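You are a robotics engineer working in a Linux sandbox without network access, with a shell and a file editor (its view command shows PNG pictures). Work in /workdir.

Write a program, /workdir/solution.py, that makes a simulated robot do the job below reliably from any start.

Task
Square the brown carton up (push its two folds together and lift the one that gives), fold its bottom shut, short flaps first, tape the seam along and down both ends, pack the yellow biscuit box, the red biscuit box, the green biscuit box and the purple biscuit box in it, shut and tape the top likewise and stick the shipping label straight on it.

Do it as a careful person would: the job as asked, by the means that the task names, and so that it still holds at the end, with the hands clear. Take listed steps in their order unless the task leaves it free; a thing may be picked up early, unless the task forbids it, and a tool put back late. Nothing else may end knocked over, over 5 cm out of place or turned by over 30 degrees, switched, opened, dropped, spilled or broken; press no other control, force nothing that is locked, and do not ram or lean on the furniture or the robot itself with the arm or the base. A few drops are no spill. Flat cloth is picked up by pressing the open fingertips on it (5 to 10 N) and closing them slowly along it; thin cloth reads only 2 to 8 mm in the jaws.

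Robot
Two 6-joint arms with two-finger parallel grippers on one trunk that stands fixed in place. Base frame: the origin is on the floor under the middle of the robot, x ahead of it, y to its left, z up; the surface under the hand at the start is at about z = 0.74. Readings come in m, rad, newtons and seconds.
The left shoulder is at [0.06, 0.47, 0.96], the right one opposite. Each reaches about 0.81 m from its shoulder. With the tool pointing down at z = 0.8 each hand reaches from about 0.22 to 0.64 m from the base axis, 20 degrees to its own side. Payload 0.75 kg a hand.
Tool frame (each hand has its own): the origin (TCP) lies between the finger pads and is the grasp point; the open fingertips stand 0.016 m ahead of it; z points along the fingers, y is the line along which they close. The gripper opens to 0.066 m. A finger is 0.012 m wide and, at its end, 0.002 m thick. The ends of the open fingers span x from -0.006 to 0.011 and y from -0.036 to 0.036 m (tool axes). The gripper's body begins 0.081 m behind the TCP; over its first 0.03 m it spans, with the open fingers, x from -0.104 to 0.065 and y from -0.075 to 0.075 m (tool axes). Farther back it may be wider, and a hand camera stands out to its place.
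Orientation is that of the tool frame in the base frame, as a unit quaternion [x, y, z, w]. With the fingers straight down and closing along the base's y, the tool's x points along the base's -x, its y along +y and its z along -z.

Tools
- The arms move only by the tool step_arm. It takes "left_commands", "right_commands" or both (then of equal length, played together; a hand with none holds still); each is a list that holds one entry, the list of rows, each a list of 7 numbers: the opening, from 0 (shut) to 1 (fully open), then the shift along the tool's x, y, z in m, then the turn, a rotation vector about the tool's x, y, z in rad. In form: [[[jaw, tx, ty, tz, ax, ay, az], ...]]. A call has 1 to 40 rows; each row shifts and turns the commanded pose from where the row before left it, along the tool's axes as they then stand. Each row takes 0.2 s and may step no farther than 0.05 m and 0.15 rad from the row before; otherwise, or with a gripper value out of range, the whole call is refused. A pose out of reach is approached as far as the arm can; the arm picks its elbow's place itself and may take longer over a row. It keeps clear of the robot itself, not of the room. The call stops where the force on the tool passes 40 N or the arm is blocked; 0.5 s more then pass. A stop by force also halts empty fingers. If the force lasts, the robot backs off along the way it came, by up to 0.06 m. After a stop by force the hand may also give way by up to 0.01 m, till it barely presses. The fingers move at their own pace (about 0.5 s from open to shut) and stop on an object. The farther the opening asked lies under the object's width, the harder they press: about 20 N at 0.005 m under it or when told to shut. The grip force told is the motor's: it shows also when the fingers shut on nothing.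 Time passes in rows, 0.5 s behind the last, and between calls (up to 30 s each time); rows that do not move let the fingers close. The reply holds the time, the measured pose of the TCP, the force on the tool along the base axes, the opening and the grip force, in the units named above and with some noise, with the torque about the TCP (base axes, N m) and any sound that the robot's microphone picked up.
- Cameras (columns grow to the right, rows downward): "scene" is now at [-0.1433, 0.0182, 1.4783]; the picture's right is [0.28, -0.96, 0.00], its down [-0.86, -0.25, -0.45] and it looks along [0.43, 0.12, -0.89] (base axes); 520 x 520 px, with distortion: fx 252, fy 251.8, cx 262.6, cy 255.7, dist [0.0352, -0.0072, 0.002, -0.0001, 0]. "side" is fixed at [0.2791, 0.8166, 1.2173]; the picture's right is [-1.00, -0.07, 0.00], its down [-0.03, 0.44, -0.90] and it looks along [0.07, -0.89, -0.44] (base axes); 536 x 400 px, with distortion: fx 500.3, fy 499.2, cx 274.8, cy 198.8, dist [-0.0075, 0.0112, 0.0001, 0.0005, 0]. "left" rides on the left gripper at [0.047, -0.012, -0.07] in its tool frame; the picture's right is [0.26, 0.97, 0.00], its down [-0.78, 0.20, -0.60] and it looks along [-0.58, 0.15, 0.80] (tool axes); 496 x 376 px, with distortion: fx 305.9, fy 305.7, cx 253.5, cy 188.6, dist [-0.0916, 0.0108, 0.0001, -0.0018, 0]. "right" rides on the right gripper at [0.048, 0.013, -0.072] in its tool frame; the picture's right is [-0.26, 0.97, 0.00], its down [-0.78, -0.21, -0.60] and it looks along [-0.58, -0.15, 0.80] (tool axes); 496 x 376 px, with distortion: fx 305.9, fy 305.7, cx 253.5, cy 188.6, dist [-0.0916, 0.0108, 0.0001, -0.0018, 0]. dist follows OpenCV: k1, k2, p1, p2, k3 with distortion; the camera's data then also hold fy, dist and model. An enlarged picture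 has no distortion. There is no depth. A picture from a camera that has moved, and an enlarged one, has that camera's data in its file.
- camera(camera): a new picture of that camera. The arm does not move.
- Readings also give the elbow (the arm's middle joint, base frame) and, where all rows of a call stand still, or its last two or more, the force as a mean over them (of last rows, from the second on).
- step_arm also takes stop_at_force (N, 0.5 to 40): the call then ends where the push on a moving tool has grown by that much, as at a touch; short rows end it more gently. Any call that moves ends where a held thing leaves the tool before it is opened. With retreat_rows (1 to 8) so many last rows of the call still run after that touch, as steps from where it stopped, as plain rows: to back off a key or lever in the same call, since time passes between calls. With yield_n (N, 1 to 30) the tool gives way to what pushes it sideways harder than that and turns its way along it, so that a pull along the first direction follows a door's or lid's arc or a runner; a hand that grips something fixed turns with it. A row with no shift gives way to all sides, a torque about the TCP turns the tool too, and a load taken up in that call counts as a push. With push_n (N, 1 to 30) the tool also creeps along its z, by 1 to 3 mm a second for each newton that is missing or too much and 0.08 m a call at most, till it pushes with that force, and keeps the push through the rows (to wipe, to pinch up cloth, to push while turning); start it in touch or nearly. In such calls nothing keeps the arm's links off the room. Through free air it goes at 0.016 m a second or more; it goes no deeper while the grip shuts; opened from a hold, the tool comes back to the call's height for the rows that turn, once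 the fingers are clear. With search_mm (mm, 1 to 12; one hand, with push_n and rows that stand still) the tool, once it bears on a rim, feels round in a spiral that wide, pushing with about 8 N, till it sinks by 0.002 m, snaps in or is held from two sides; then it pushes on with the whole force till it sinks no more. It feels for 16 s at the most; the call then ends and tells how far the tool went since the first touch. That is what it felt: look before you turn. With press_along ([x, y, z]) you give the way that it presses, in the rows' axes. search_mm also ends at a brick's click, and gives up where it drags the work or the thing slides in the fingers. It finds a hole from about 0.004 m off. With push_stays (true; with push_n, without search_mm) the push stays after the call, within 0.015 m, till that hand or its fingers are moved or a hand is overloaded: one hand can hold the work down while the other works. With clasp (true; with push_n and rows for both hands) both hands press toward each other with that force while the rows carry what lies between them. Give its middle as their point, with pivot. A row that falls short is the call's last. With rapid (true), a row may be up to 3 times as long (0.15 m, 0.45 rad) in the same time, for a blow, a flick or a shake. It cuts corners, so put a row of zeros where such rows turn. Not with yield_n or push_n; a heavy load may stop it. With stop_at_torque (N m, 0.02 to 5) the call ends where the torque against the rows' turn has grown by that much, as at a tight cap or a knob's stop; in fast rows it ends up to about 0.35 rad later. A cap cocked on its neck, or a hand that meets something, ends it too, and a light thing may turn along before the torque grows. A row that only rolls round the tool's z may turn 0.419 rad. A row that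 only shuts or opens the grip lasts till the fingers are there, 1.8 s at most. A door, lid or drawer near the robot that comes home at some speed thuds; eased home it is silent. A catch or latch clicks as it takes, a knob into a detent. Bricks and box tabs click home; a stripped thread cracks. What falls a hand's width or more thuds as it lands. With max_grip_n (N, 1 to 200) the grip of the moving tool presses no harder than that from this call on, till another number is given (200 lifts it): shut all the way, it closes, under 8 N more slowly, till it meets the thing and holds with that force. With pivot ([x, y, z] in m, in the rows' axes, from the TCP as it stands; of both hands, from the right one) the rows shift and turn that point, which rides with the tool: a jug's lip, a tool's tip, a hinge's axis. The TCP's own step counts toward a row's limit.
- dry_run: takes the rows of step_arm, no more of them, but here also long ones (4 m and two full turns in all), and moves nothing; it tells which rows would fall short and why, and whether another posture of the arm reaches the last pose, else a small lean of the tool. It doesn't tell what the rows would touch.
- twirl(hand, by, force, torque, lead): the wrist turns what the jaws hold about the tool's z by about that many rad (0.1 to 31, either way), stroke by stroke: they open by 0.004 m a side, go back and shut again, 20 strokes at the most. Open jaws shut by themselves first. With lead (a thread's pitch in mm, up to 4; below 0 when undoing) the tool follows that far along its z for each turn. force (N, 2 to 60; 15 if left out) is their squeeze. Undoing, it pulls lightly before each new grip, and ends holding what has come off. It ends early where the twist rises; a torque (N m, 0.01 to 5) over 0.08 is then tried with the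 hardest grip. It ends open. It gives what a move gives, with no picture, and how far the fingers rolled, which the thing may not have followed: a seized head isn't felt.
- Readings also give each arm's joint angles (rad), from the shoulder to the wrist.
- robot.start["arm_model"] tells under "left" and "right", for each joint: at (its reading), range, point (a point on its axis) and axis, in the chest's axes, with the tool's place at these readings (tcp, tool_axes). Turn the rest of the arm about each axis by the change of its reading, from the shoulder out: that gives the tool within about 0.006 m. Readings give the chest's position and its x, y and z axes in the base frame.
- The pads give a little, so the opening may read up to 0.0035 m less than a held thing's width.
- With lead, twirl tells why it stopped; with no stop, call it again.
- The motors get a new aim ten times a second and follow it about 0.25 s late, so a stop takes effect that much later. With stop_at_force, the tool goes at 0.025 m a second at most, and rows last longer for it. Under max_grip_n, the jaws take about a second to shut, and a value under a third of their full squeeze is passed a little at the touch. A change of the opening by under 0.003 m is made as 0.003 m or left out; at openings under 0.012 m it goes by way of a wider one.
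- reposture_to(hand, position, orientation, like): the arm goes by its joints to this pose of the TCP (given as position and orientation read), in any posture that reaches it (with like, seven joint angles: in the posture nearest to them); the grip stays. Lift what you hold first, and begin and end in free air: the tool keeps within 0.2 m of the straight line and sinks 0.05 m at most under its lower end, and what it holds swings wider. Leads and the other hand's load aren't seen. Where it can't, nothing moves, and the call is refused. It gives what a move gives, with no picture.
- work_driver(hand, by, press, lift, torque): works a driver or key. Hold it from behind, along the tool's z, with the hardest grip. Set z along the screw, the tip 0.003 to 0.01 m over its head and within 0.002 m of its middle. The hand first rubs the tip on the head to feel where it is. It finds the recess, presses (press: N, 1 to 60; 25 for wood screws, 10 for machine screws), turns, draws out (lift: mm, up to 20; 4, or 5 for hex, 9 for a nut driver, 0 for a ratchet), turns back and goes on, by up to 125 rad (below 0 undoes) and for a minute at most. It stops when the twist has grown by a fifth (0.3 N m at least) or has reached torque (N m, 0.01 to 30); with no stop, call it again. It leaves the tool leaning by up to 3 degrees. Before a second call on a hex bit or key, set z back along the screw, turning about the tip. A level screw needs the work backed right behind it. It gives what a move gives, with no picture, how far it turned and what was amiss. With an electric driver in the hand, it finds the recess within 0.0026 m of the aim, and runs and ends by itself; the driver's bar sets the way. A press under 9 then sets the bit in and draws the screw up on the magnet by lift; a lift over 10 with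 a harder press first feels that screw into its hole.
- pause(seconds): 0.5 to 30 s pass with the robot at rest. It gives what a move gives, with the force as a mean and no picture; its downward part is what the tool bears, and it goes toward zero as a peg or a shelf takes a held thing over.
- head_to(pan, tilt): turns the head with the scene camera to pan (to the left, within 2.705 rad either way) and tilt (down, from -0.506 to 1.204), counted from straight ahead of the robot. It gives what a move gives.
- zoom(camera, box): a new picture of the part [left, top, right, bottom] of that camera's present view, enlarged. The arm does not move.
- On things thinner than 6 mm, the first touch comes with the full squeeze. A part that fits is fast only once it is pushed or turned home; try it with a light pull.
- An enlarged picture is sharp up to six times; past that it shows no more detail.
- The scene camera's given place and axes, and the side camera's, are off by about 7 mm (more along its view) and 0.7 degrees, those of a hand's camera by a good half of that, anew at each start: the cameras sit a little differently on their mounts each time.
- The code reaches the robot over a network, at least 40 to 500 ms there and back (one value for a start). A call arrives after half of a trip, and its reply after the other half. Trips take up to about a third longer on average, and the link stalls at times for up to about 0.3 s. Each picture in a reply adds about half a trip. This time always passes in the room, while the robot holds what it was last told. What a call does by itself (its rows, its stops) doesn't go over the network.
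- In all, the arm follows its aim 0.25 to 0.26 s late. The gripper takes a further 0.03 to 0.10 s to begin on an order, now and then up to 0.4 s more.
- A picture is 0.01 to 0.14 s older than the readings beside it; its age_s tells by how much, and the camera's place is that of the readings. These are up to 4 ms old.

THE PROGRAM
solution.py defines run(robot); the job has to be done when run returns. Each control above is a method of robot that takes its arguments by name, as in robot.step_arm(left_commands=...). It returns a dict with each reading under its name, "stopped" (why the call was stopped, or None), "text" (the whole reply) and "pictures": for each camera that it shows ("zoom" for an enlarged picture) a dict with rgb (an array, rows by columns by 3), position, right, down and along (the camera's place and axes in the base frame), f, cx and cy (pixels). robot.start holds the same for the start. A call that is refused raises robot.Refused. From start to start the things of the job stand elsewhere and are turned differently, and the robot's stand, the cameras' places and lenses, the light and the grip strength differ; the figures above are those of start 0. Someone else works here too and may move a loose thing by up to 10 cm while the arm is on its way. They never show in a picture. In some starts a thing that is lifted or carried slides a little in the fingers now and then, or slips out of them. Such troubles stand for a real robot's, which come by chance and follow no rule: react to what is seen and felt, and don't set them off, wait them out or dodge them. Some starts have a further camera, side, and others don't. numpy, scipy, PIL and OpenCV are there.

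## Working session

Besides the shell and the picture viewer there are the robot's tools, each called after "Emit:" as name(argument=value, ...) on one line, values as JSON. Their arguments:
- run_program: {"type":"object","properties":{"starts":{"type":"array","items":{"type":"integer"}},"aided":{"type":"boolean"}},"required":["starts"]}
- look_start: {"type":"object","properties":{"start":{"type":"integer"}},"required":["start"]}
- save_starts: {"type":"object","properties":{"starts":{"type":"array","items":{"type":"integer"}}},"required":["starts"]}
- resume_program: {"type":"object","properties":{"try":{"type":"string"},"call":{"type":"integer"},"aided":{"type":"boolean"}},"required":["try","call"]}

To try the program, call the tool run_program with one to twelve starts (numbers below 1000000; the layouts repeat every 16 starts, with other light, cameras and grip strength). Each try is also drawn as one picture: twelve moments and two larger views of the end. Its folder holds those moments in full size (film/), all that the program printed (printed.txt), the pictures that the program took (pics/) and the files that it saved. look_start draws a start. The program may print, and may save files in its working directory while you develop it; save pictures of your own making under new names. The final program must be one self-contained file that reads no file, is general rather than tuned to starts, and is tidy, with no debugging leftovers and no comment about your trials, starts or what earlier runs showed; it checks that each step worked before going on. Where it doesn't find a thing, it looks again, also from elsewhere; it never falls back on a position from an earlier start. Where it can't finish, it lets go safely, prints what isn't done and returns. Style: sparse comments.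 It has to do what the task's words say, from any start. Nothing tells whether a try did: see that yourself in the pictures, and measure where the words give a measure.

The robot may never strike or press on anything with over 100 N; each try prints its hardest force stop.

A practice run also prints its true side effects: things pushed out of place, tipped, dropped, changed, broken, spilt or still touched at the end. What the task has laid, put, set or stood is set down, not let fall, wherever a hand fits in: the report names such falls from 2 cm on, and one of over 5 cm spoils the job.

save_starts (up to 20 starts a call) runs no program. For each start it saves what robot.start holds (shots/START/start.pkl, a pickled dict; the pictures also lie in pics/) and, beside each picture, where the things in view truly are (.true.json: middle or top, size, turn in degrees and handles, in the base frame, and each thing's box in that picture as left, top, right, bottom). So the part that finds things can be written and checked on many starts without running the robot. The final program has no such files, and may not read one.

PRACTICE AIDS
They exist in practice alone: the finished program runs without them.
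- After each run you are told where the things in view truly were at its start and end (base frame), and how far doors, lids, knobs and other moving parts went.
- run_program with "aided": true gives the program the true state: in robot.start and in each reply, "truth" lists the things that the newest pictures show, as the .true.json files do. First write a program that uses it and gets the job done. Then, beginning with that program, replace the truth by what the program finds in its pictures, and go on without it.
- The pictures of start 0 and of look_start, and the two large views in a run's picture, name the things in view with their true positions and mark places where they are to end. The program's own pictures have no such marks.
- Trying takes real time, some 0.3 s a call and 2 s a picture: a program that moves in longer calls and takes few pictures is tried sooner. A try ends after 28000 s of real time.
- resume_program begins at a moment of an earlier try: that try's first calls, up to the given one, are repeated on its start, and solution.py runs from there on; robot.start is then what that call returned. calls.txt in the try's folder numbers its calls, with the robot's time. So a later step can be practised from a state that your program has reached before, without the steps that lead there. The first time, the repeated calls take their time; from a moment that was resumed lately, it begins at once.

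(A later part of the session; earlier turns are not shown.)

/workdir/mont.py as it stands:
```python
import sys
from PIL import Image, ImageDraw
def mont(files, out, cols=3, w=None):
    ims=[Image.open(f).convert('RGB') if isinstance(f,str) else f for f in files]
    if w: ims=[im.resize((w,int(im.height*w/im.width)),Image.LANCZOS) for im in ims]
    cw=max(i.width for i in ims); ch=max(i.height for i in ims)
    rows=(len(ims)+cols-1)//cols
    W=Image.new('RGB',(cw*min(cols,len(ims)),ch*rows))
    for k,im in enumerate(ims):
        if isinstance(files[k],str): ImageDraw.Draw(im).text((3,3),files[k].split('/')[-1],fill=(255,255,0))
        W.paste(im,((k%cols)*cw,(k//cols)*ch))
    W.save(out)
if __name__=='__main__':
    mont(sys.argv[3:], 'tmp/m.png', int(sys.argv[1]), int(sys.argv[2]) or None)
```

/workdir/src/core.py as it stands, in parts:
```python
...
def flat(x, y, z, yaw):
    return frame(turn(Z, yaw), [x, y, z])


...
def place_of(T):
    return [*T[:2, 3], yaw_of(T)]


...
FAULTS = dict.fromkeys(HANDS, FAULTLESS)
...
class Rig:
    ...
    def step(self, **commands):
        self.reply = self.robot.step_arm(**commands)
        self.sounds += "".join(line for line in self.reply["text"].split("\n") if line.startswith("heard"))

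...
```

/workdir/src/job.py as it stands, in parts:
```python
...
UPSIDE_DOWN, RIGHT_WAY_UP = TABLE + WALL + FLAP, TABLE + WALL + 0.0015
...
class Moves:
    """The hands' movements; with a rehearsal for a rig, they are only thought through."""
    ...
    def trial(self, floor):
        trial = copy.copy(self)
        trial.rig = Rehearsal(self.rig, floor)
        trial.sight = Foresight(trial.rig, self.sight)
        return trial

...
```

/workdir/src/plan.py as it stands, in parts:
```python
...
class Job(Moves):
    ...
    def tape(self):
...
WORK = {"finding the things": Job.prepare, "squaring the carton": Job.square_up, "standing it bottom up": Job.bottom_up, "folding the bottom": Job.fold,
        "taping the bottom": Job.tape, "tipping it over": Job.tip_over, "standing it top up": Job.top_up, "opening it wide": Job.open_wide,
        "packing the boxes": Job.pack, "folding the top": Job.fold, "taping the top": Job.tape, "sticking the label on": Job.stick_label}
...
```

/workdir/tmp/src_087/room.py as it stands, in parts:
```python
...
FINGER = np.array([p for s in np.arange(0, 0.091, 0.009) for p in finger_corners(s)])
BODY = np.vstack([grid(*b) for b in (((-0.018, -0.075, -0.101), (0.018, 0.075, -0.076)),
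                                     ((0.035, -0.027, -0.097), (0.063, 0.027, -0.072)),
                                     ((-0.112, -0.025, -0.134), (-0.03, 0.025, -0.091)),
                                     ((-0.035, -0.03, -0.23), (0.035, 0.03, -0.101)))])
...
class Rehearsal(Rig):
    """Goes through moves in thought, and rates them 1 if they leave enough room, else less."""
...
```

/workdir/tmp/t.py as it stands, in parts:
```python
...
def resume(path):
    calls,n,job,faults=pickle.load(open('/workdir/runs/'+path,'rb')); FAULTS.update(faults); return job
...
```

```bash
cd /workdir && cat src/sight.py
```

```text
LABEL_TOP, GUN_HEIGHT = TABLE + 0.075, TABLE + 0.029
LABEL = (0.09, 0.06, 0.0004)
ROLL = np.array([0.1295, 0.0273, 0])
PINCH = np.array([0.002, 0, 0.011])
GUN_PIECES = ("gun handle", "gun roll", "gun nose")
OPEN, FLARED, SHUT = (0, 0, 0, 0), (-40, 0, 0, 0), (90, 90, 90, 90)
PLATE = [Block(frame(None, [-0.0317, 0, 0.828]), [0.4176, 1.206, 0.01], "dark"),
         Block(frame(None, [-0.2064, 0, 0.836]), [0.0848, 0.0848, 0.006], "white", True)]
STANDS = [Block(frame(None, [-0.01, y, 0.88]), [0.2, 0.2, 0.09]) for y in (-0.52, 0.52)] + [Block(frame(None, [-0.2, 0, 1]), [0.04, 0.04, 0.33])]
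FINGERTIPS = [b for s in (1, -1) for b in (
    Block(frame(None, [0.004, s * 0.0338, TIP - 0.002]), [0.01, 0.0015, 0.004], "dark"),
    part(frame(aim([0.337, -s * 0.087, 1], Y), [-0.001, s * 0.033, TIP]), [0.002, s * 0.0005, -0.016], [0.004, 0.001, 0.028], "dark"),
    part(frame(aim([-0.243, -s * 0.36, 1], Y), [0.009, s * 0.0345, TIP]), [-0.002, -s * 0.0005, -0.016], [0.004, 0.001, 0.028], "dark"))]


def lying_frame(F, angle):
    """The carton's middle when it lies on a long wall whose middle is F."""
    return F @ frame(np.column_stack([Y, Z, X]), [0, -WIDE * cos(angle), 0.003 + WIDE * sin(angle)])


def lying_parts(x, y, yaw, angle, bottom=OPEN):
    """The lying carton; its bottom, once shut, faces away from the robot."""
    return carton_parts(lying_frame(flat(x, y, TABLE, yaw), angle), angle, OPEN, bottom)


def standing_parts(C, angle=90, flaps=OPEN):
    """The carton under C, the middle of its upper creases; flaps go far, right, near, left."""
    below = OPEN if C[2, 3] > TABLE + WALL + FLAP / 2 else SHUT
    return carton_parts(C @ frame(turn(Z, 90), [0, 0, -WALL / 2]), angle, below, flaps)


def gun_parts(G):
    return [part(G, [0.001, 0, 0], [0.12, 0.022, 0.026], "red"), part(G, ROLL, [0.1075, 0.1075, 0.0487], "tape", True),
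            part(G, ROLL, [0.072, 0.072, 0.051], "red", True), part(G, ROLLER, [0.024, 0.024, 0.05], "dark", True),
            part(G, [0.145, -0.012, -0.0275], [0.2, 0.07, 0.003])]


def gun_blocks(G):
    return [part(G, [0.01, 0, 0], [0.14, 0.024, 0.03]), part(G, ROLL, [0.108, 0.108, 0.058], drum=True), part(G, [0.19, -0.015, 0], [0.114, 0.062, 0.058])]


def feeder_parts(x, y, yaw):
    L = flat(x, y, LABEL_TOP, yaw)
    return [Block(L, LABEL, "white"), part(L, [0.038, 0, -0.038], [0.118, 0.118, 0.074], "dark")]


def board_parts(x, y, yaw):
    return [part(flat(x, y, TABLE, yaw) @ frame(turn(Y, 17)), [0.002, 0, 0.154], [0.004, 0.412, 0.308], "white")]


def open_fingers(T):
    return [part(T, [0.003, s * 0.045, -0.025], [0.03, 0.024, 0.08]) for s in (1, -1)]


def table_grey(rgb):
    c = rgb.reshape(-1, 3) + 1.0
    return np.median(c[(np.abs(np.log(c / c[:, 1:2])).max(1) < 0.22) & (c[:, 1] > 70)], 0)


def plane(z):
    return np.stack(np.meshgrid(np.arange(0.1, 0.8, 0.004), np.arange(-0.6, 0.6, 0.004), z, indexing="ij"), -1)[:, :, 0]


class Sight:
    """Finds things by laying models of them on the pictures, and keeps the rig's room up to date."""

    def __init__(self, rig):
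        self.rig, self.robot = rig, rig.robot
        self.fix, self.grey, self.mount, self.seen, self.last = np.eye(4), {}, {}, {}, {}
        self.rated = {h: inv(rig.told(h)) @ View(self.robot.start["pictures"][h]).T for h in HANDS}

    def zoom(self, P, size):
        """The scene camera's enlarged view of everything within size of P."""
        whole = View(self.whole, self.fix)
        half = min(size * whole.K[0, 0] / at(inv(whole.T), P)[2], len(whole.rgb) / 2)
        corner = np.clip(whole.project(P) - half, 0, len(whole.rgb) - 2 * half)
        box = [int(v) for v in (*corner, *corner + int(2 * half))]
        return View(self.robot.zoom(camera="scene", box=box)["pictures"]["zoom"], self.fix, self.grey["scene"])

    def overview(self):
        return self.zoom([0.42, -0.03, TABLE], 0.5)

    def screens(self, *but):
        """What may hide a thing: the robot and the other things."""
        arms = [b for h in HANDS for b in carried(self.rig.pose(h), HAND) + [forearm(h, self.rig.joints(h))]]
        return [DECK, PLATE[0], *arms, *(b for name, parts in self.seen.items() if name not in but for b in parts)]

    def align_head(self):
        """Correct the scene camera's place by the robot's own base plate."""
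        self.fix = np.eye(4)
        self.robot.head_to(pan=0.0, tilt=1.0)
        self.whole = self.robot.camera(camera="scene")["pictures"]["scene"]
        whole = View(self.whole)
        self.grey["scene"] = table_grey(128 * whole.sample(whole.project(plane(TABLE)[35:125, 75:225])))
        views = [self.zoom(P, 0.22) for P in ([0.1, 0.45, 0.833], [0.1, -0.45, 0.833], [-0.22, 0.13, 0.833], [-0.22, -0.13, 0.833])]
        x, share = fit(views + [self.overview(), View(self.whole, grey=self.grey["scene"])], lambda *p: carried(motion(whole.eye, *p), PLATE), [0] * 6, [0.007] * 3 + [0.7] * 3, STANDS)
        if share > 0.5:
            self.fix = inv(whole.T) @ inv(motion(whole.eye, *x)) @ whole.T

    def unhidden(self, view, P, *but):
        """Which of the points no known thing hides."""
        screens = [Block(b.T, 2 * b.half + 0.008, drum=b.drum) for b in self.screens(*but)]
        depth = view.cast(screens, view.project(P).reshape(-1, 2))[1].reshape(P.shape[:-1])
        return depth > at(inv(view.T), P)[..., 2]

    def spots(self, name, view, colours, z, size, yaws=(0,), count=3):
        """Where a patch of these colours and this size may lie at height z, as x, y and yaw, likeliest first."""
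        P = plane(z)
        rgb = view.sample(view.project(P))
        like = cv2.morphologyEx(np.max([likeness(rgb, c) for c in colours], 0), cv2.MORPH_CLOSE, np.ones((3, 3)))
        like = (like - 0.4) * self.unhidden(view, P, name)
        around = np.stack(np.meshgrid(*[np.arange(-55, 56) * 0.004] * 2, indexing="ij"), -1)
        outside = [(np.abs(around @ turn(Z, yaw)[:2, :2]) - np.divide(size, 2)).max(2) for yaw in yaws]
        score = np.array([cv2.filter2D(like, -1, (d < 0) * 2.0 - (d < 0.016)) for d in outside])
        found = []
        for _ in range(count):
            k, i, j = np.unravel_index(score.argmax(), score.shape)
            found.append((*P[i, j, :2], yaws[k]))
            score[:, np.linalg.norm(P - P[i, j], axis=2) < 0.05] = -np.inf
        return found

    def find(self, name, model, guess, doubt, size, elsewhere, good=0.55, variants=lambda x: [x]):
        """The parameters of a thing's model: near guess, else near the guesses that elsewhere makes of other views."""
        def middle(x):
            return np.mean([b.T[:3, 3] for b in model(*x)], 0)

        def search(view, guesses):
            return max((fit([view], model, x, doubt, screens) for x in guesses), key=lambda r: r[1])

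        def examine(view, x):
            """A later variant has to fit clearly better than the first."""
            first, *others = [search(view, [y]) for y in variants(x)]
            return max([first] + [r for r in others if r[1] > first[1] + 0.08], key=lambda r: r[1])

        def sightings():
            if known:
                yield examine(self.zoom(middle(guess), size), guess)
            view = self.overview()
            x, _ = search(view, elsewhere(view))
            view = self.zoom(middle(x), size)
            yield examine(view, x)
            yield examine(view, search(view, elsewhere(view))[0])
            for view in self.peer(middle(guess) if known else np.array([0.42, 0, TABLE])):
                yield examine(view, search(view, known + elsewhere(view))[0])

        screens, known, best = self.screens(name), [] if guess is None else [guess], (None, 0.0)
        for x, share in sightings():
            self.note(name, x, share)
            best = max(best, (x, share), key=lambda r: r[1])
            if share >= good:
                break
        if best[1] < 0.7 * good:
            raise Failed(f"the {name} was not found")
        self.seen[name], self.last[name] = model(*best[0]), best[0]
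        return best[0]

    def glance(self, hand, P, toward=-Z, within=40):
        """A view of P through an idle hand's camera, if it can get there."""
        for q in self.lookouts(hand, P, 1, toward, within):
            self.rig.go(hand, jaw=1.0)
            shot = self.shoot(hand, q)
            self.rig.park(hand)
            yield self.hand_view(hand, shot)

    def peer(self, P):
        for hand in sorted(self.mount, key=lambda h: np.linalg.norm(P - SHOULDER[h])):
            if self.rig.parked(hand) and not self.rig.load[hand]:
                yield from self.glance(hand, P)

    def match(self, name, parts, doubt):
        """How far a thing lies from these parts, how well they fit it, and whether enough of it is in sight to tell."""
        middle, screens = np.mean([b.T[:3, 3] for b in parts], 0), self.screens(name)
        view = self.zoom(middle, 0.11 if name in BISCUITS else 0.22)
        x, share = fit([view], lambda x, y, yaw: carried(motion(middle, x, y, 0, 0, 0, yaw), parts), [0] * 3, [doubt, doubt, 600 * doubt], screens)
        colours = view.outline(parts, screens)[4]
        self.note("confirm " + name, x, share, (colours[:, 0] != colours[:, 1]).sum())
        return np.hypot(*x[:2]), share, (colours[:, 0] != colours[:, 1]).sum() > 25

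    def confirm(self, name, within=0.006):
        """Fail if a thing is plainly no longer where it was seen."""
        off, share, shown = self.match(name, self.seen[name], 0.005)
        if shown and (share < 0.3 or off > within):
            raise Failed(f"the {name} has been moved")

    def has_become(self, parts):
        """Whether the carton looks more like these parts than as it was last seen."""
        return self.match("carton", parts, 0.015)[1] > max(0.4, self.match("carton", self.seen["carton"], 0.015)[1])

    def between_fingers(self, hand, box):
        """A box as the open hand's own camera sees it from just above."""
        def model(x, y, yaw):
            return carried(motion(box.T[:3, 3], x, y, 0, 0, 0, yaw), [box])

        view = self.hand_view(hand, self.snap(hand))
        x, share = fit([view], model, [0] * 3, [0.005, 0.005, 3], open_fingers(self.rig.pose(hand)))
        self.note("near " + box.colour, x, share)
        if share < 0.3 or np.hypot(*x[:2]) > 0.015:
            raise Failed(f"the {box.colour} box has been moved")
        return model(*x)[0]

    def note(self, *what):
        pass

    def carton(self, model, guess, doubt, z, elsewhere=None, **options):
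        def around(_):
            return [[guess[0] + dx, guess[1] + dy, guess[2] + yaw, *guess[3:]]
                    for dx in np.linspace(-0.08, 0.08, 5) for dy in np.linspace(-0.08, 0.08, 5) for yaw in (-12, 0, 12)]

        x = self.find("carton", model, guess, doubt, 0.22, elsewhere or around, **options)
        T = flat(*x[:2], z, x[2])
        P = at(inv(T), np.vstack([b.points() for b in self.seen["carton"]]))
        self.rig.room["carton"] = part(T, (P.min(0) + P.max(0)) / 2, np.ptp(P, axis=0))
        return T, x[3:]

    def unsquared(self, F, angle=None):
        """The lying carton, flat or opened by any angle."""
        def elsewhere(view):
            places = self.spots("carton", view, ["card"], TABLE + 0.008, (0.227, 0.334), range(-60, 61, 4), 2)
            opened = [] if F is None else [(F[0, 3], F[1, 3] + dy, yaw_of(F), a) for dy in steps(-0.12, 0.06, 0.03) for a in (20, 40, 60, 80)]
            return [(x - WIDE * sin(yaw), y + WIDE * cos(yaw), yaw, 2) for x, y, yaw in places] + opened

        guess = None if F is None else [*place_of(F), angle or 2]
        F, (angle,) = self.carton(lying_parts, guess, (0.01, 0.01, 3, 8 if angle else 3), TABLE, elsewhere)
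        return F, max(2.0, angle - 2) if angle < 10 else angle

    def lying(self, F, angle, bottom=OPEN, doubt=10):
        """The lying carton: the middle of its lower wall, and the angle of its end walls."""
        F, (angle,) = self.carton(lambda *p: lying_parts(*p, bottom), [*place_of(F), angle], (0.012, 0.012, 4, doubt), TABLE)
        return F, angle

    def standing(self, C, *flaps):
        """The standing carton: the middle of its upper creases, and how far its upper flaps are folded, given guesses of that."""
        C, x = self.carton(lambda x, y, yaw, angle, *flaps: standing_parts(flat(x, y, C[2, 3], yaw), angle, flaps),
                           [*place_of(C), 90, *flaps[0]], [0.012, 0.012, 4, 2] + [8] * 4, C[2, 3],
                           variants=lambda x: [x] + [[*x[:4], *other] for other in flaps[1:]])
        return C, x[1:]

    def biscuit(self, name):
        """A biscuit box on the table as a block, whichever face it rests on."""
        def model(x, y, yaw, face):
            size = BOX[[[0, 1, 2], [0, 2, 1], [1, 2, 0]][round(face)]]
            return [Block(flat(x, y, TABLE + size[2] / 2, yaw), size, name)]

        def elsewhere(view):
            places = self.spots(name, view, [name], TABLE + 0.02, (0.085, 0.055), range(0, 180, 15), 2)
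            return [(x, y, yaw + more, face) for x, y, yaw in places for more in (0, -30, 30, 90) for face in range(3)]

        def faces(x):
            return [(*x[:2], x[2] + more, face) for face in range(3) for more in (0, 90)]

        self.find(name, model, self.last.get(name), (0.008, 0.008, 12, 0.001), 0.11, elsewhere, variants=faces)
        self.rig.room[name] = self.seen[name][0]
        return self.seen[name][0]

    def gun(self):
        def lying(x, y, yaw):
            return flat(x, y, GUN_HEIGHT, yaw) @ frame(None, -ROLL)

        def elsewhere(view):
            places = self.spots("gun", view, ["tape", "red"], GUN_HEIGHT + 0.01, (0.1, 0.1), count=2)
            return [(x, y, yaw) for x, y, _ in places for yaw in range(-60, 61, 20)]

        G = lying(*self.find("gun", lambda *p: gun_parts(lying(*p)), self.last.get("gun"), (0.01, 0.01, 8), 0.2, elsewhere))
        self.rig.room.update(zip(GUN_PIECES, gun_blocks(G)))
        return G

    def held_gun(self, grip, swings=(0,)):
        """The tool's pose in the frame of the gun that it holds, starting from the last such pose."""
        tool = self.rig.pose("right")

        def gun(swing, pry, twist, x, y, z):
            return tool @ motion(PINCH, 0, 0, 0, 0, swing, 0) @ motion(PINCH, 0, 0, 0, pry, 0, twist) @ inv(grip) @ frame(None, [x, y, z])

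        view = self.zoom(at(tool @ inv(grip), [0.11, 0, 0]), 0.2)
        screens = [b for b in self.screens("gun") if not np.allclose(b.T, tool @ HAND[0].T)]
        x, share = max((fit([view], lambda *p: gun_parts(gun(*p)), [swing] + [0] * 5, [8, 3, 3, 0.005, 0.0015, 0.0015], screens)
                        for swing in swings), key=lambda r: r[1])
        self.note("held", x, share)
        return inv(gun(*x)) @ tool if share > 0.3 else grip

    def untaped(self, C):
        """Which of the seam and its two ends show bare card; tape is much less blue."""
        def bare(view, line):
            rgb = view.sample(view.project(at(C, np.array(line)[:, None] + np.outer([-0.014, -0.007, 0.007, 0.014, -0.05, -0.04, 0.04, 0.05], X))))
            blue = rgb[..., 2] / (rgb[..., 0] + 0.01)
            lane = np.median(blue[:, :4], 1) / np.percentile(blue[:, 4:], 30)
            self.note("tape", view, at(C, line), lane)
            return ((lane > 0.88) & (lane < 1.25)).any()

        gaps = ["seam"] * int(bare(self.zoom(C[:3, 3], 0.14), [[0, y, 0.003] for y in steps(-0.09, 0.09, 0.01)]))
        for hand, s in SIGNS:
            wall = [[0, s * (LONG + 0.003), z] for z in steps(-0.03, -0.01, 0.005)]
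            gaps += [f"{hand} end" for view in self.glance(hand, at(C, wall[0]), unit(-s * C[:3, 1] - 0.6 * Z), 22) if bare(view, wall)]
        return gaps

    def contents(self, C):
        """The boxes whose colour shows through the carton's opening."""
        view = self.zoom(C[:3, 3], 0.14)
        rgb = view.sample(view.project(at(C, [[[x, y, 0] for x in steps(-0.06, 0.06, 0.004)] for y in steps(-0.095, 0.095, 0.004)])))
        self.note("contents", [round(likeness(rgb, name).sum()) for name in BISCUITS])
        return {name for name in BISCUITS if likeness(rgb, name).sum() > 35}

    def label(self):
        def elsewhere(view):
            return self.spots("feeder", view, ["white"], LABEL_TOP, LABEL[:2], range(-45, 46, 5), 4)

        self.find("feeder", feeder_parts, self.last.get("feeder"), (0.006, 0.006, 5), 0.12, elsewhere)
        self.rig.room.update(zip(("label", "feeder"), self.seen["feeder"]))
        return self.rig.room["label"].T

    def whiteness(self, T, length, width):
        """How much of a patch about T is white."""
        view = self.zoom(T[:3, 3], 0.14)
        P = [[[x, y, 0] for x in steps(-length / 2, length / 2, 0.004)] for y in steps(-width / 2, width / 2, 0.004)]
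        return likeness(view.sample(view.project(at(T, P))), "white").mean()

    def on_feeder(self):
        return self.whiteness(self.seen["feeder"][0].T @ flat(0.02, 0, 0, 0), 0.04, 0.05) > 0.3

    def loose_label(self, L, doubt):
        """The label's middle near L, keeping its height and slope."""
        def shift(*p):
            return motion(L[:3, 3], *p[:2], 0, 0, 0, p[2]) @ L

        return shift(*self.find("label", lambda *p: [Block(shift(*p), LABEL, "white")], [0, 0, 0], doubt, 0.11, lambda _: [[0, 0, 0]], 0.35))

    def surroundings(self):
        """Enter the instruction board and the things of other jobs in the room."""
        def elsewhere(_):
            return [(x, y, 0) for x in (0.61, 0.67) for y in np.linspace(-0.25, 0.15, 5)]

        self.find("board", board_parts, None, (0.02, 0.03, 3), 0.3, elsewhere, 0.3)
        self.rig.room["board"] = part(self.seen["board"][0].T, [0.01, 0, 0], [0.024, 0.42, 0.31])
        view, P = self.overview(), plane(TABLE)
        coloured = (np.ptp(view.sample(view.project(P)), axis=2) > 0.2) & self.unhidden(view, P)
        other = cv2.erode(coloured.astype(np.uint8), np.ones((3, 3))) > 0
        edge = P[other & (P[..., 1] > 0.1) & (P[..., 0] < 0.55), 1].min(initial=0.6) - 0.006
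        self.rig.room["low things"] = Block(flat(0.38, edge + 0.3, TABLE + 0.015, 0), [0.4, 0.6, 0.03])
        self.rig.room["tall things"] = Block(flat(0.5, edge + 0.5, TABLE + 0.07, 0), [0.6, 0.6, 0.14])

    def shoot(self, hand, q):
        self.rig.travel(hand, q)
        self.rig.go(hand, self.rig.goal(hand), rest=2)
        return self.snap(hand)

    def snap(self, hand):
        return self.rig.joints(hand), self.robot.camera(camera=hand)["pictures"][hand]

    def hand_view(self, hand, shot, faults=None):
        q, pic = shot
        fix = inv(pose_for(hand, q, FAULTLESS) @ self.rated[hand]) @ pose_for(hand, q, faults) @ self.mount[hand]
        return View(pic, fix, self.grey[hand])

    def lookouts(self, hand, target, count=12, toward=-Z, within=66):
        """Varied postures in free air from which the hand's camera sees target, looking roughly in one direction."""
        rng, ray, found = np.random.default_rng(1), self.rated[hand][:3, :3] @ unit([0, -0.25, 1]), []
        for R in Rot.random(20000, rng).as_matrix():
            if R @ ray @ toward > cos(within) and (R[2, 0] < -0.5 or (count - len(found)) % 2):
                T = frame(R, target - R @ (rng.uniform(0.24, 0.36) * ray + self.rated[hand][:3, 3]))
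                P = hand_points(T, 1)
                found += [q for q in postures(hand, T) if slack(q) > 0.2 and abs(q[4]) > 0.3 and abs(q[3]) < 1.9 and P[:, 2].min() > LABEL_TOP + 0.03
                          and gap(np.vstack([P, forearm(hand, q).points()]), self.rig.room.values()) > 0.04][:1]
                if len(found) == count:
                    break
        while found:
            yield found.pop(int(np.argmin([np.abs(q - self.rig.arms[hand].q).max() for q in found])))

    def align_hand(self, hand, shots, things, middle):
        """Work out the arm's true geometry from its camera's pictures of its fingertips and of known things."""
        self.grey[hand] = table_grey(np.array([pic["rgb"][::4, ::4] for _, pic in shots]))
        fingers = View(dict(shots[0][1], rgb=np.median([pic["rgb"] for _, pic in shots], 0)), grey=self.grey[hand])
        tool = fingers.T @ inv(self.rated[hand])
        shift, _ = max((fit([fingers], lambda *p: carried(tool @ frame(None, p), FINGERTIPS), depth * self.rated[hand][:3, 2], [0.004] * 3)
                        for depth in (-0.016, -0.008, 0, 0.008, 0.016)), key=lambda r: r[1])
        doubt = np.r_[[0.003] * 3, [0.45] * 3, np.radians([1, 1, 1, 2, 2, 2]), [0.002] * 3, [0.3] * 3]

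        def geometry(p):
            p = p * doubt
            return (motion(SHOULDER[hand], *p[:6]), p[6:12], frame(None, p[12:15])), motion(TIP * Z, *-shift, *p[15:]) @ self.rated[hand]

        def misfit(p):
            faults, mount = geometry(p)
            errors = [tool @ pose_for(hand, q, faults) @ mount @ inv(camera) for q, tool, camera in sightings]
            return np.r_[np.ravel([((at(E, middle) - middle) / 0.0012, rotvec(E[:3, :3]) / 0.005) for E in errors]), p]

        p = np.zeros(len(doubt))
        for spread in (1.3, 0.7, 0.3):
            faults, self.mount[hand] = geometry(p)
            sightings = []
            for q, pic in shots:
                view = self.hand_view(hand, (q, pic), faults)
                T = view.T @ inv(self.mount[hand])
                screens = [DECK] + open_fingers(T)
                x, share = fit([view], lambda *m: carried(inv(motion(T[:3, 3], *m)), things), [0] * 6, spread * np.repeat([0.008, 2.5], 3), screens)
                if share > 0.45:
                    sightings.append((q, T @ inv(pose_for(hand, q, faults)), motion(T[:3, 3], *x) @ view.T))
            result = least_squares(misfit, p, loss="soft_l1", f_scale=2)
            p = result.x
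            self.note(hand, len(sightings), np.std(result.fun[:-len(p)]), 1000 * shift, p)
        FAULTS[hand], self.mount[hand] = geometry(p)
        if len(sightings) < 5:
            raise Failed(f"the {hand} camera does not show the things")


class Foresight(Sight):
    """Sees what is expected."""

    def __init__(self, rig, sight):
        self.rig, self.seen, self.last = rig, dict(sight.seen), copy.deepcopy(sight.last)

    def find(self, name, model, guess, *how, **options):
        self.seen[name] = model(*guess)
        return np.array(guess)

    def held_gun(self, grip, swings=(0,)):
        return gun_grip(SWING)

    def has_become(self, parts):
        return False

    def untaped(self, C):
        return []

    def confirm(self, name, within=0):
        pass
```

```bash
cd /workdir && sed -n '/def long_flaps/,/def gun_way/p' src/job.py | tail -n +16; sed -n '/## step 3 .* try 0/,/## step 4 .* try 0/p' runs/089_start5/log.txt | cut -c1-190; sed -n '/## step 1 .* try 0/,/## step 2 .* try 0/p' runs/089_start1/log.txt | cut -c1-150 | grep -v "see \(red\|green\|purple\|yellow\)"; sed -n '/## step 1 .* try 0/,/## step 2 .* try 0/p' runs/089_start15/log.txt | cut -c1-150 | grep -v "see \(red\|green\|purple\|yellow\)"
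```

```text
        onward = [(rest, v, 0, 0.003) for v in np.linspace(1, 2, 5)] * (middle is not goal) + [(rest, 2)]
        self.jaws(0.6, rest=0)
        self.enter_both(pinch, (start, 0, 0.06, 0.04), (start, 0, 0.05), (start, 0), (start / 2, 0), *slide, *bend, *ease, *onward, (rest, 2, 0.05))
        self.sight.confirm("carton")
        self.both(pinch, (start, 0, 0.05), rest=1)
        self.rig.settle(*HANDS, within=0.002)
        self.both(pinch, (start, 0), speed=0.08, rest=1)
        self.pinch_both()
        self.both(pinch, (start / 2, 0), (0, 0), spin=0.4)
        for share in (0.5, 1, 1.5, 2):
            self.rig.fits(body(carton(share), 0.05))
        self.both(pinch, *slide, speed=0.08, spin=0.3, rest=1)
        self.note("slid")
        self.both(pinch, *bend, spin=0.4, rest=1)
        self.note("bent")
        self.rig.pause(25)
        self.both(pinch, *ease, spin=0.4, rest=1)
        self.both(pinch, *onward, speed=0.08, spin=0.3, rest=1)
        self.jaws(0.4)
        self.both(pinch, (rest, 2, 0.05), (rest, 2, 0.06, 0.05), speed=0.1)

    def press_shut(self, C, pitch=35, yaw=0):
        """Press both long flaps flat with the left hand's open fingers."""
        rig = self.rig
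        path = [C @ tip_at([0, 0.04, z], upright(turn(Z, yaw) @ inward(1, pitch))) for z in (0.085, 0.06, 0.012, 0.005)]
        rig.move(jaw={"left": 1.0})
        rig.enter("left", path)
        self.sight.confirm("carton")
        rig.place(left=path[1], within=0.002)
        rig.go("left", path[2], speed=0.05, push=-7 * Z)
        rig.move(jaw={"left": 0.65}, rest=1)
        rig.go("left", path[3], push=-18 * Z, rest=1)
        self.note("pressed")

    def gun_way(self, G, steps=((0, 8), (10, 7), (20, 5), (30, 4), (40, 2), (50, 1))):
## step 3 folding the bottom try 0 call 228 t=590 real=1628
  235 see carton [0.292 -0.00879 0.32 89.5 0.382 0.462 -2.08 -0.0479] 0.79 ?
  243 short over: lag [2 5 -11] [-2 -9 -8] o 0.0 0.0 0.292 -0.008 0 th88 lb142 rb141
  250 see carton [0.292 -0.0127 -0.617 92.1 1.1 80.2 -3.17 80.7] 0.83 ?
  rated rehearse 1.00 [(0.320 -0.030 30)]
  260 pinched: lag [0 4 -1] [-0 -1 3] o 2.3 2.3 0.292 -0.015 -2 th89 lb85 rb85
  263 slid: lag [-0 2 -1] [-0 2 3] o 2.3 2.3 0.350 -0.052 19 th87 lb85 rb85
!! 265 step_arm stopped in row 26 (right hand): the arm was blocked; the commanded pose is now the measured one 
!! TROUBLE 265 stopped in row 26 (right hand): the arm was blocked; the commanded pose is now the measured one ['fold', 'fold_long', 'long_flaps']
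## step 3 folding the bottom try 1 call 275 t=750 real=1756
  277 see confirm red [0 0 0] 0.00 43 
  278 see red [0.518 -0.122 -1.19 0] 0.00 err [3 -1] -0
  280 see red [0.26 -0.516 90 0] 0.00 err [-255 -395] -89
  280 see red [0.277 -0.483 89.8 0] 0.20 err [-238 -362] -89
  285 see red [0.518 -0.117 -1.59 0] 0.47 err [3 4] -1
  291 see confirm green [-0.000144 0.000188 0.00896] 0.40 114 
  295 see carton [0.306 -0.0138 6.44 91.4 1.96 87 -3 81.6] 0.09 ?
  297 see carton [0.361 -0.0744 6.55 92.4 35.1 82.6 34 84.4] 0.80 ?
  rated rehearse 1.00 [(0.320 -0.030 30)]
?? 300 ["right hand out of reach, approached as far as the arm can: row 16 (row 16: the arm can't take that pose from this posture; short by 0.021 m and 0.105 rad)"]
  308 pinched: lag [-1 2 -3] [-2 -2 -3] o 2.3 2.3 0.362 -0.075 7 th88 bb35 fb35 lb88 rb88
  311 slid: lag [1 -2 -4] [3 -4 -2] o 2.3 2.3 0.317 -0.028 30 th88 bb35 fb34 lb88 rb88
  313 bent: lag [-1 0 -13] [-3 -1 -12] o 5.6 4.7 0.320 -0.030 29 th87 bb72 fb72 lb89 rb89
  322 see carton [0.319 -0.029 29.1 91.9 40.3 84.4 38.1 90] 0.74 ?
## step 4 taping the bottom try 0 call 322 t=895 real=1907
## step 1 squaring the carton try 0 call 111 t=141 real=384
  aside green right 0.51 -0.24 -30
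  127 see near green [0.000152 -0.00156 0.359] 0.89 
  129 gripped green: lag [3 -1 3] [-0 3 0] o 66.0 48.3 0.295 -0.025 -8 th2 
  138 see carton [0.296 -0.0248 -7.83 2.91] 0.79 ?
  rated rehearse 0.64 [(0.335 -0.025 0)]
  152 see carton [0.331 -0.0223 -2.12 2.67] 0.80 ?
  rated square 0.87 [(0.331 -0.022 -2) 2 0.06 -0.025 15]
  ahead 6 -0.0797
  ahead 7.5 0.511
  ahead 13 0.327
  ahead 20 -1.75
  175 30: lag [-4 -3 1] [-2 4 1] o 0.0 66.0 0.322 -0.025 0 th14 tilt5 z0.776 
  ahead 30 -7.91
!! TROUBLE 181 the carton did not open ['square_up', 'open_up', 'square']
## step 1 squaring the carton try 1 call 191 t=387 real=1430
  198 see carton [0.297 -0.0128 -4.38 3.57] 0.79 ?
  rated rehearse 0.64 [(0.335 -0.013 0)]
  213 see carton [0.33 -0.0118 -1.14 2.77] 0.80 ?
  rated square 0.86 [(0.330 -0.012 -1) 2 0.06 -0.025 15]
  ahead 6 0.629
  ahead 7.5 1.47
  ahead 13 0.652
  ahead 20 0.236
  237 30: lag [-0 -1 0] [1 -0 3] o 0.0 66.0 0.322 -0.017 1 th28 
  ahead 30 -0.348
  ahead 45 1.83
  ahead 60 2.21
  241 75: lag [0 0 -4] [2 -3 -1] o 0.0 66.0 0.322 -0.057 1 th78 tilt5 z0.818 
  ahead 75 4.08
  ahead 90 6.12
  ahead 105 11.6
  ahead 120 8.18
  246 137: lag [3 -5 8] [-1 -0 -1] o 0.0 66.0 0.321 -0.088 3 th135 tilt34 z0.866 
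  ahead 137 -7.97
  256 see carton [0.323 -0.0699 2.26 82.8] 0.78 ?
## step 2 standing it bottom up try 0 call 256 t=539 real=1801
## step 1 squaring the carton try 0 call 112 t=140 real=392
  aside purple left 0.51 0.18 0
  127 see near purple [0.000862 0.000975 0.087] 0.92 
  129 gripped purple: lag [0 -0 -2] [7 -2 3] o 48.2 66.0 0.287 0.096 26 th2 
  aside yellow left 0.24 0.35 0
  147 see near yellow [0.00016 0.00153 -0.021] 0.95 
  149 gripped yellow: lag [0 -2 0] [7 -2 3] o 48.3 66.0 0.287 0.097 26 th2 
  160 see carton [0.288 0.0974 25.3 3.18] 0.83 ?
  rated rehearse 0.64 [(0.335 0.097 0)]
  175 see carton [0.331 0.0941 4.28 2.88] 0.82 ?
  195 see carton [0.334 0.0965 3.56 2.65] 0.81 ?
  rated square -0.31 [(0.334 0.097 4) 2 0.12 0 0]
  ahead 6 -0.0116
  ahead 7.5 0.381
  ahead 13 -0.782
  ahead 20 -4.3
  218 30: lag [-5 -6 -0] [0 5 2] o 0.0 66.0 0.337 0.088 2 th2 tilt9 z0.776 
  ahead 30 -10.2
!! TROUBLE 224 the carton did not open ['square_up', 'open_up', 'square']
## step 1 squaring the carton try 1 call 234 t=446 real=1910
  241 see carton [0.336 0.0965 3.37 2.85] 0.81 ?
  rated rehearse 0.63 [(0.335 0.096 0)]
  rated square -0.20 [(0.336 0.096 3) 2 0.12 0 0]
!! 251 step_arm stopped in row 2 (left hand): the force on the tool passed its limit at 40 N (the readings are from  
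!! TROUBLE 251 stopped in row 2 (left hand): the force on the tool passed its limit at 40 N (the readings are from after the  ['square_up', 'open_up',
## step 1 squaring the carton try 2 call 261 t=542 real=2317
  268 see carton [0.337 0.0857 3.47 2.79] 0.82 ?
  rated rehearse 0.63 [(0.335 0.106 0)]
  284 see carton [0.339 0.101 2.72 2.81] 0.82 ?
  303 see carton [0.338 0.102 2.14 2.8] 0.82 ?
  rated square 0.06 [(0.338 0.102 2) 2 0.12 0 0]
  ahead 6 -0.0608
  ahead 7.5 0.944
  ahead 13 0.722
  ahead 20 -0.11
  328 30: lag [0 1 -1] [3 1 2] o 0.0 66.0 0.339 0.086 1 th29 
  ahead 30 -0.105
  ahead 45 -0.476
  ahead 60 3.38
  332 75: lag [2 3 -0] [4 -5 -2] o 0.0 66.0 0.340 0.010 2 th79 tilt4 z0.816 
  ahead 75 4.72
  ahead 90 3.3
  ahead 105 8.87
  ahead 120 6.46
  337 137: lag [7 -2 7] [0 1 -2] o 0.0 66.0 0.339 -0.036 2 th135 tilt34 z0.867 
  ahead 137 -5.56
  347 see carton [0.342 -0.0186 2.23 85.3] 0.78 ?
## step 2 standing it bottom up try 0 call 347 t=724 real=2584
```

```bash
cd /workdir && sed -n '/## step 5 .* try 0/,/## step 8 .* try 1/p' runs/089_start13/log.txt | cut -c1-170 | grep -v "lag\|see near"; cat tmp/t.py | head -60; cat tmp/off.py; python3 mont.py 2 500 runs/089_start13/v0621_trouble.jpg runs/089_start5/v0266_trouble.jpg
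```

```text
## step 5 tipping it over try 0 call 448 t=797 real=1971
  455 see carton [0.316 -0.0258 31 92.4 83.9 91.9 80.9 90] 0.74 ?
  rated rehearse 0.64 [(0.335 -0.010 0) 6]
?? 468 ["left hand out of reach, approached as far as the arm can: row 15 (row 15: the arm can't take that pose from this posture; short by 0.016 m and 0.087 rad)"]
  471 see carton [0.331 -0.0121 3.14 92.4 77 92.2 80.2 89.7] 0.74 ?
  488 see carton [0.342 -0.0158 6.32 92.7] 0.74 ?
## step 6 standing it top up try 0 call 488 t=907 real=2123
  495 see carton [0.342 -0.0157 6.38 92.6] 0.74 ?
  rated rehearse 0.65 [(0.275 -0.015 0) 41]
  513 see carton [0.286 -0.0166 -1.41 87.5 0.397 1.04 0.51 -1.11] 0.82 ?
## step 7 opening it wide try 0 call 513 t=947 real=2159
  520 see carton [0.286 -0.0165 -1.51 87.3 0.385 1.01 0.307 -1.08] 0.82 ?
  540 see carton [0.291 -0.0152 -1.48 87.6 -48.1 0.907 -0.646 -0.11] 0.85 ?
## step 8 packing the boxes try 0 call 540 t=1002 real=2211
  541 see carton [0.291 -0.0152 -1.56 87.5 -49.5 0.926 -0.666 -0.117] 0.85 ?
  542 contents [0, 0, 0, 0]
  packing green right [-0.31 0 -0.95]
  567 see carton [0.291 -0.0151 -1.52 87.6 -49.9 0.947 -0.7 -0.144] 0.85 ?
  568 contents [6, 0, 75, 0]
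  packing purple right [-0.31 0 -0.95]
  592 see carton [0.291 -0.0151 -1.45 87.6 -49.6 0.947 -1.05 -0.131] 0.85 ?
  593 contents [2, 1, 74, 66]
  packing red right [0.31 -0.13 -0.94]
  617 see carton [0.292 -0.0101 -1.18 87.5 -51.8 -0.103 -1.41 0.00254] 0.85 ?
  618 contents [3, 80, 78, 80]
!! TROUBLE 620 there is no free place for the yellow box ['pack', 'set_aside']
## step 8 packing the boxes try 1 call 630 t=1157 real=2378
__name__='x'; exec(open('tmp/off.py').read())
def ev(j,f,*c):
    t=j.trial(-0.6); t.rig.rate=lambda v,w,r=t.rig: (v<r.rating) and (setattr(r,'rating',v),setattr(r,'what',w))
    try: f(t,*c)
    except Failed as e: return -9,short_(str(e).split('[')[0])+''.join(str(e).partition('[')[1:]),t
    return t.rig.rating,short_(t.rig.what),t
def tab(j,f,rows,cols):
    print(' '*12,*['%-16s'%fmt(c) for c in cols])
    for r in rows: print('%-12s'%fmt(r),*['%5.2f %-10s'%(lambda e:(e[0],e[1][:10]))(ev(j,f,r,c)) for c in cols])
def top(j,f,choices,n=4):
    res=sorted(((*ev(j,f,*c),c) for c in choices),key=lambda r:-r[0])
    for r in res[:n]: print('  %.2f'%r[0],r[1],fmt(r[3]),*r[2].rig.in_the_way)
def resume(path):
    calls,n,job,faults=pickle.load(open('/workdir/runs/'+path,'rb')); FAULTS.update(faults); return job
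def grip_at(psi): return frame(aim([cos(psi), 0, sin(psi)], Y), [GRIP, 0, 0]) @ frame(None, [-0.004, 0, -0.012])
# think the whole job through on the layouts: python3 tmp/off.py [-v] 0 1 2
exec(open('tmp/ld.py').read()); exec(open('tmp/lays.py').read())
import time,os
Rig.enter=_enter
V='-v' in sys.argv
def short_(w): return w.replace('left','L').replace('right','R').replace(' hand','').replace(' and ','/').replace('the ','').replace(' cannot','!').replace('gun ','').replace(' ','')[:14]
_rate=Rehearsal.rate
def rate(s,v,what):
    if v<s.rating: s.what=what
    _rate(s,v,what)
Rehearsal.rate=rate; Rehearsal.what=''
def fmt(c):
    if isinstance(c,np.ndarray) and c.shape==(4,4): return '(%.3f %.3f %.0f)'%tuple(place_of(c))
    if isinstance(c,(tuple,list)): return '['+' '.join(map(fmt,c))+']'
    return '%.3g'%c if isinstance(c,float) else str(c)
def setup(s):
    L=layout(s); _,rig=fake(); rig.room=room_of(L)
    for n in BISCUITS: rig.room[n].colour=n
    for h in HANDS: rig.arms[h].rebase(PARK[h],postures(h,PARK[h])[0])
    class S: seen={'gun':[],**{n:[rig.room[n]] for n in BISCUITS}}; last={'gun':[*at(L['gun'],ROLL)[:2],yaw_of(L['gun'])],'feeder':place_of(rig.room['label'].T),**{n:np.array([*place_of(rig.room[n].T),0]) for n in BISCUITS}}
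    j=Job(rig,S); j.C=L['flat']; j.G=L['gun']; j=j.trial(-0.6); j.rig.rate=lambda v,w,r=j.rig: (v<r.rating) and (setattr(r,'rating',v),setattr(r,'what',w))
    return j
def note(self,*w):
    if self is TOP[0] and (w[0].startswith(('rated','aside','packing'))) and V: print('    ',*map(fmt,w))
    elif self is TOP[0] and w[0]=='aside': print('aside',w[1],end=' ')
Moves.note=note; TOP=[None]
Foresight.contents=lambda s,C: {n for n in BISCUITS if n not in s.rig.room}
Foresight.between_fingers=lambda s,h,b: b
Foresight.whiteness=lambda s,*a: float('label' not in s.rig.room)
Rehearsal.opening=lambda s,h: 0.05
from collections import Counter as Cnt
WHY=Cnt(); _fi=Failed.__init__
def fi(self,m):
    _fi(self,m); f=sys._getframe(1); names=[]
    while f: names.append(f.f_code.co_name); f=f.f_back
    mv=[n for n in names if n in vars(Moves) and n not in ('both','enter_both','roll','poise','choose','perform','park','jaws')]
    if 'for it' not in m: WHY[(mv or ['-'])[0]+':'+short_(m.replace('no room: ','').split('[')[0].split(' its')[0])]+=1
Failed.__init__=fi
if __name__=='__main__':
  for s in [int(a) for a in sys.argv[1:] if a.isdigit()]:
    j=TOP[0]=setup(s); work=list(WORK.items())[1:]; print('==',s,end='\n' if V else ' ')
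    for n,(name,step) in enumerate(work):
        if n>=int(os.environ.get('TO',99)): break
        t0=time.time(); j.rig.rating=1; j.rig.what=''; j.rig.in_the_way=set(); WHY.clear()
        try:
            if n==0 and 'TO' not in os.environ: j.make_room(*[w[1] for w in work[:7]])
            step(j)
        except Failed as e: print(name,'FAILED',e,WHY.most_common(6)); break
        if V and j.rig.rating<0.7: print('    why',WHY.most_common(5))
        print(f'{step.__name__} {j.rig.rating:.2f}',short_(j.rig.what),*j.rig.in_the_way,f'{time.time()-t0:.0f}s',end='\n' if V else ' | ',flush=True)
    print()
```

View /workdir/tmp/m.png

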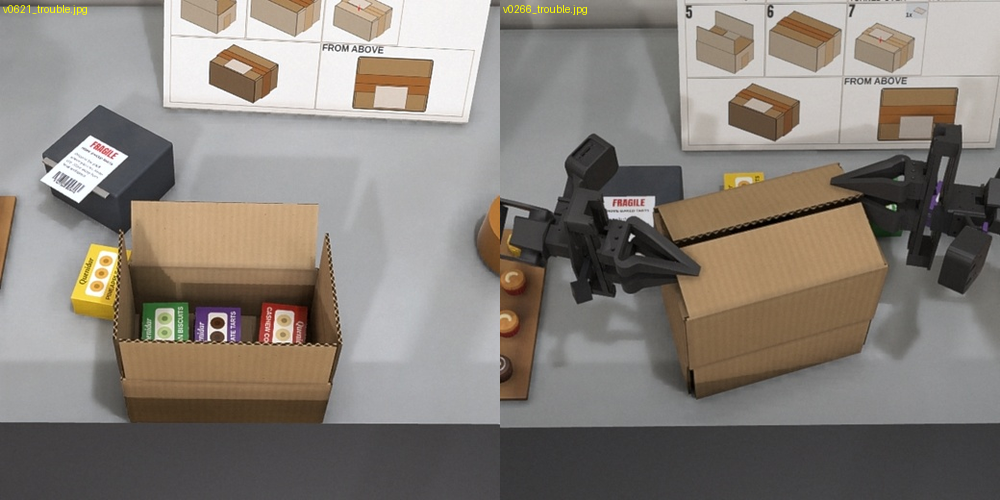

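```bash
cd /workdir && cat > tmp/p1.py <<'E'
exec(open('tmp/t.py').read())
import cProfile,pstats
j=resume('089_start11/cp1.pkl')
work=list(WORK.values())
_ch=Moves.choose; D=[0]; STAT={}
def ch(s,step,choices):
    D[0]+=1; t0=time.time(); n=[0]
    def st(*a):
        n[0]+=1; return step(*a)
    st.__name__=step.__name__
    try: return _ch(s,st,choices)
    finally:
        D[0]-=1; k=(D[0],step.__qualname__); a=STAT.setdefault(k,[0,0,0]); a[0]+=1; a[1]+=n[0]; a[2]+=time.time()-t0
Moves.choose=ch
t=j.trial(-0.6)
pr=cProfile.Profile(); pr.enable()
for w in work[1:8]:
    t0=time.time(); w(t); print(w.__name__, round(t.rig.rating,2), t.rig.what, t.rig.in_the_way, round(time.time()-t0),flush=True)
pr.disable()
for k,v in sorted(STAT.items(),key=lambda kv:-kv[1][2])[:12]: print(k,v[0],v[1],round(v[2]))
pstats.Stats(pr).sort_stats('cumtime').print_stats(45)
E
OMP_NUM_THREADS=1 timeout 570 python3 tmp/p1.py 2>&1 | cut -c1-130 | grep -v "^$" | head -75
```

```text
square_up 0.77 right hand and gun roll {'purple', 'yellow'} 145
bottom_up 0.64 left hand and deck {'purple', 'yellow'} 2
fold 0.64 left hand and deck {'purple', 'yellow'} 99
tape 0.1 right load and deck {'purple', 'yellow'} 1
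```

```bash
cd /workdir && cat > tmp/p1.py <<'E'
exec(open('tmp/t.py').read())
j=resume('089_start11/cp1.pkl')
j.C=flat(0.32,-0.03,UPSIDE_DOWN,30); j.flaps=(45,85,45,85)
for n in ('purple','yellow'): j.rig.room.pop(n)
_r=Rehearsal.rate; LOW={}
def rate(s,v,w):
    f=sys._getframe(1); names=[]
    while f: names.append(f.f_code.co_name); f=f.f_back
    if v<1 and 'choose' not in names:
        mv=[n for n in names if n in vars(Moves) and n not in ('both','enter_both','perform')]
        k=(w,*mv[:2]); LOW[k]=min(LOW.get(k,1),round(v,2))
    _r(s,v,w)
Rehearsal.rate=rate
t=j.trial(-0.6); t0=time.time(); t.tape(); print(time.time()-t0,LOW, place_of(j.G), FAULTS['right'][1])
import cProfile,pstats
pr=cProfile.Profile(); pr.enable(); t=j.trial(-0.6); Rehearsal.rate=_r; t.tape(); pr.disable()
pstats.Stats(pr).sort_stats('cumtime').print_stats(32)
print(len(BODY),len(FINGER))
E
OMP_NUM_THREADS=1 timeout 570 python3 tmp/p1.py 2>&1 | cut -c1-330 | grep -v "^$" | sed 's/ \+/ /g' | head -45
```

```text
0.4457228183746338 {('right load and deck', 'return_gun'): 0.1, ('right hand and deck', 'return_gun'): 0.78} [np.float64(0.26040290964768154), np.float64(-0.45748984946508325), np.float64(0.600206194504106)] [-0.01 -0. -0.002 0.038 0.012 -0.039]
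 256318 function calls (255509 primitive calls) in 0.605 seconds
 Ordered by: cumulative time
 List reduced from 279 to 32 due to restriction <32>
 ncalls tottime percall cumtime percall filename:lineno(function)
 1 0.000 0.000 0.604 0.604 <string>:2054(tape)
 3 0.000 0.000 0.597 0.199 <string>:1324(perform)
 114 0.009 0.000 0.535 0.005 <string>:286(move)
 81 0.001 0.000 0.512 0.006 <string>:324(go)
 114 0.013 0.000 0.466 0.004 <string>:571(play)
 559 0.012 0.000 0.375 0.001 <string>:585(inspect)
 3 0.000 0.000 0.340 0.113 <string>:1304(choose)
 2 0.000 0.000 0.290 0.145 <string>:2061(pin_and_strip)
 2 0.000 0.000 0.267 0.134 <string>:1660(strip)
 12 0.001 0.000 0.177 0.015 <string>:1636(poise)
 26 0.001 0.000 0.171 0.007 <string>:1632(roll)
 3 0.000 0.000 0.167 0.056 <string>:2055(press_and_tack)
 1 0.000 0.000 0.138 0.138 <string>:2080(put_gun_back)
 6 0.000 0.000 0.136 0.023 <string>:1596(return_gun)
 1952 0.029 0.000 0.130 0.000 <string>:556(clear)
 12683 0.109 0.000 0.109 0.000 {method 'reduce' of 'numpy.ufunc' objects}
 218 0.003 0.000 0.100 0.000 <string>:487(gap)
 2 0.000 0.000 0.091 0.045 <string>:1652(tack)
 495 0.012 0.000 0.069 0.000 <string>:436(gap)
 633 0.005 0.000 0.068 0.000 <string>:146(joints_for)
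 5136 0.004 0.000 0.063 0.000 {method 'max' of 'numpy.ndarray' objects}
 16825 0.031 0.000 0.062 0.000 <string>:433(meets)
 2 0.000 0.000 0.056 0.028 <string>:1558(take_gun)
 218 0.001 0.000 0.053 0.000 <string>:367(blocks)
 4526 0.051 0.000 0.052 0.000 <string>:68(at)
 642 0.025 0.000 0.051 0.000 <string>:128(postures)
 3769 0.044 0.000 0.044 0.000 {Rodrigues}
 5590 0.004 0.000 0.043 0.000 {method 'min' of 'numpy.ndarray' objects}
 218 0.002 0.000 0.043 0.000 <string>:482(forearm)
 865 0.012 0.000 0.039 0.000 <string>:112(blend)
762 44
```

```bash
cd /workdir && grep -h " tape \|see label\|see near" runs/089_start{1,2,4,5,12,15}/log.txt | grep -v "see near.* 0\.[6-9]" | grep -v "step\|TROUBLE" | cut -c1-110 | awk '{$1="";print}' | tr '\n' ';' | cut -c1-2600; python3 mont.py 3 400 runs/089_start{1,2,4,5,12,15}/v*_end.jpg
```

```text
 tape ok 0.54; tape ok 0.53; tape ok 0.50; tape ok 0.55; tape ok 0.50; tape ok 0.60; see label [0.00139 -0.000322 -0.445] 0.81 true [0.333, -0.051, 0.874] -146.0 33; see label [-0.000231 0.00155 0.488] 0.98 true [0.328, -0.044, 0.835] -145.0 0; tape ok 0.53; tape ok 0.53; tape ok 0.55; tape ok 0.54; tape ok 0.57; tape ok 0.62; see label [-0.00245 -0.00128 -1.62] 0.80 true [0.336, -0.047, 0.875] -156.0 31; see label [-0.0012 0.00305 1.22] 0.98 true [0.337, -0.036, 0.835] -154.0 0; tape ok 0.54; tape ok 0.53; tape ok 0.59; tape ok 0.55; tape ok 0.53; tape ok 0.64; see label [-0.000955 -0.000393 -0.733] 0.82 true [0.345, -0.052, 0.871] -152.0 33; see label [-0.00194 -0.00325 1.36] 0.98 true [0.341, -0.049, 0.835] -151.0 0; tape ok 0.54; tape ok 0.50; tape ok 0.57; tape ok 0.54; tape ok 0.49; tape ok 0.61; see label [0.000817 -0.000376 0.102] 0.82 true [0.336, -0.056, 0.874] -145.0 33; see label [-0.00179 0.00255 0.255] 0.96 true [0.331, -0.048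, 0.835] -146.0 0; tape ok 0.54; tape ok 0.51; tape ok 0.57; tape ok 0.54; tape ok 0.49; tape ok 0.53; see label [0.00224 0.00162 -0.0144] 0.84 true [0.347, -0.048, 0.873] -151.0 33; see label [-0.00267 0.000427 -0.257] 0.98 true [0.34, -0.043, 0.835] -152.0 0; tape ok 0.55; tape ok 0.56; tape ok 0.55; tape ok 0.55; tape ok 0.56; tape ok 0.60; see label [-0.00186 -0.00213 -1.11] 0.79 true [0.34, -0.055, 0.875] -153.0 32; see label [-0.00338 0.00356 0.635] 0.98 true [0.338, -0.045, 0.835] -152.0 0;
```

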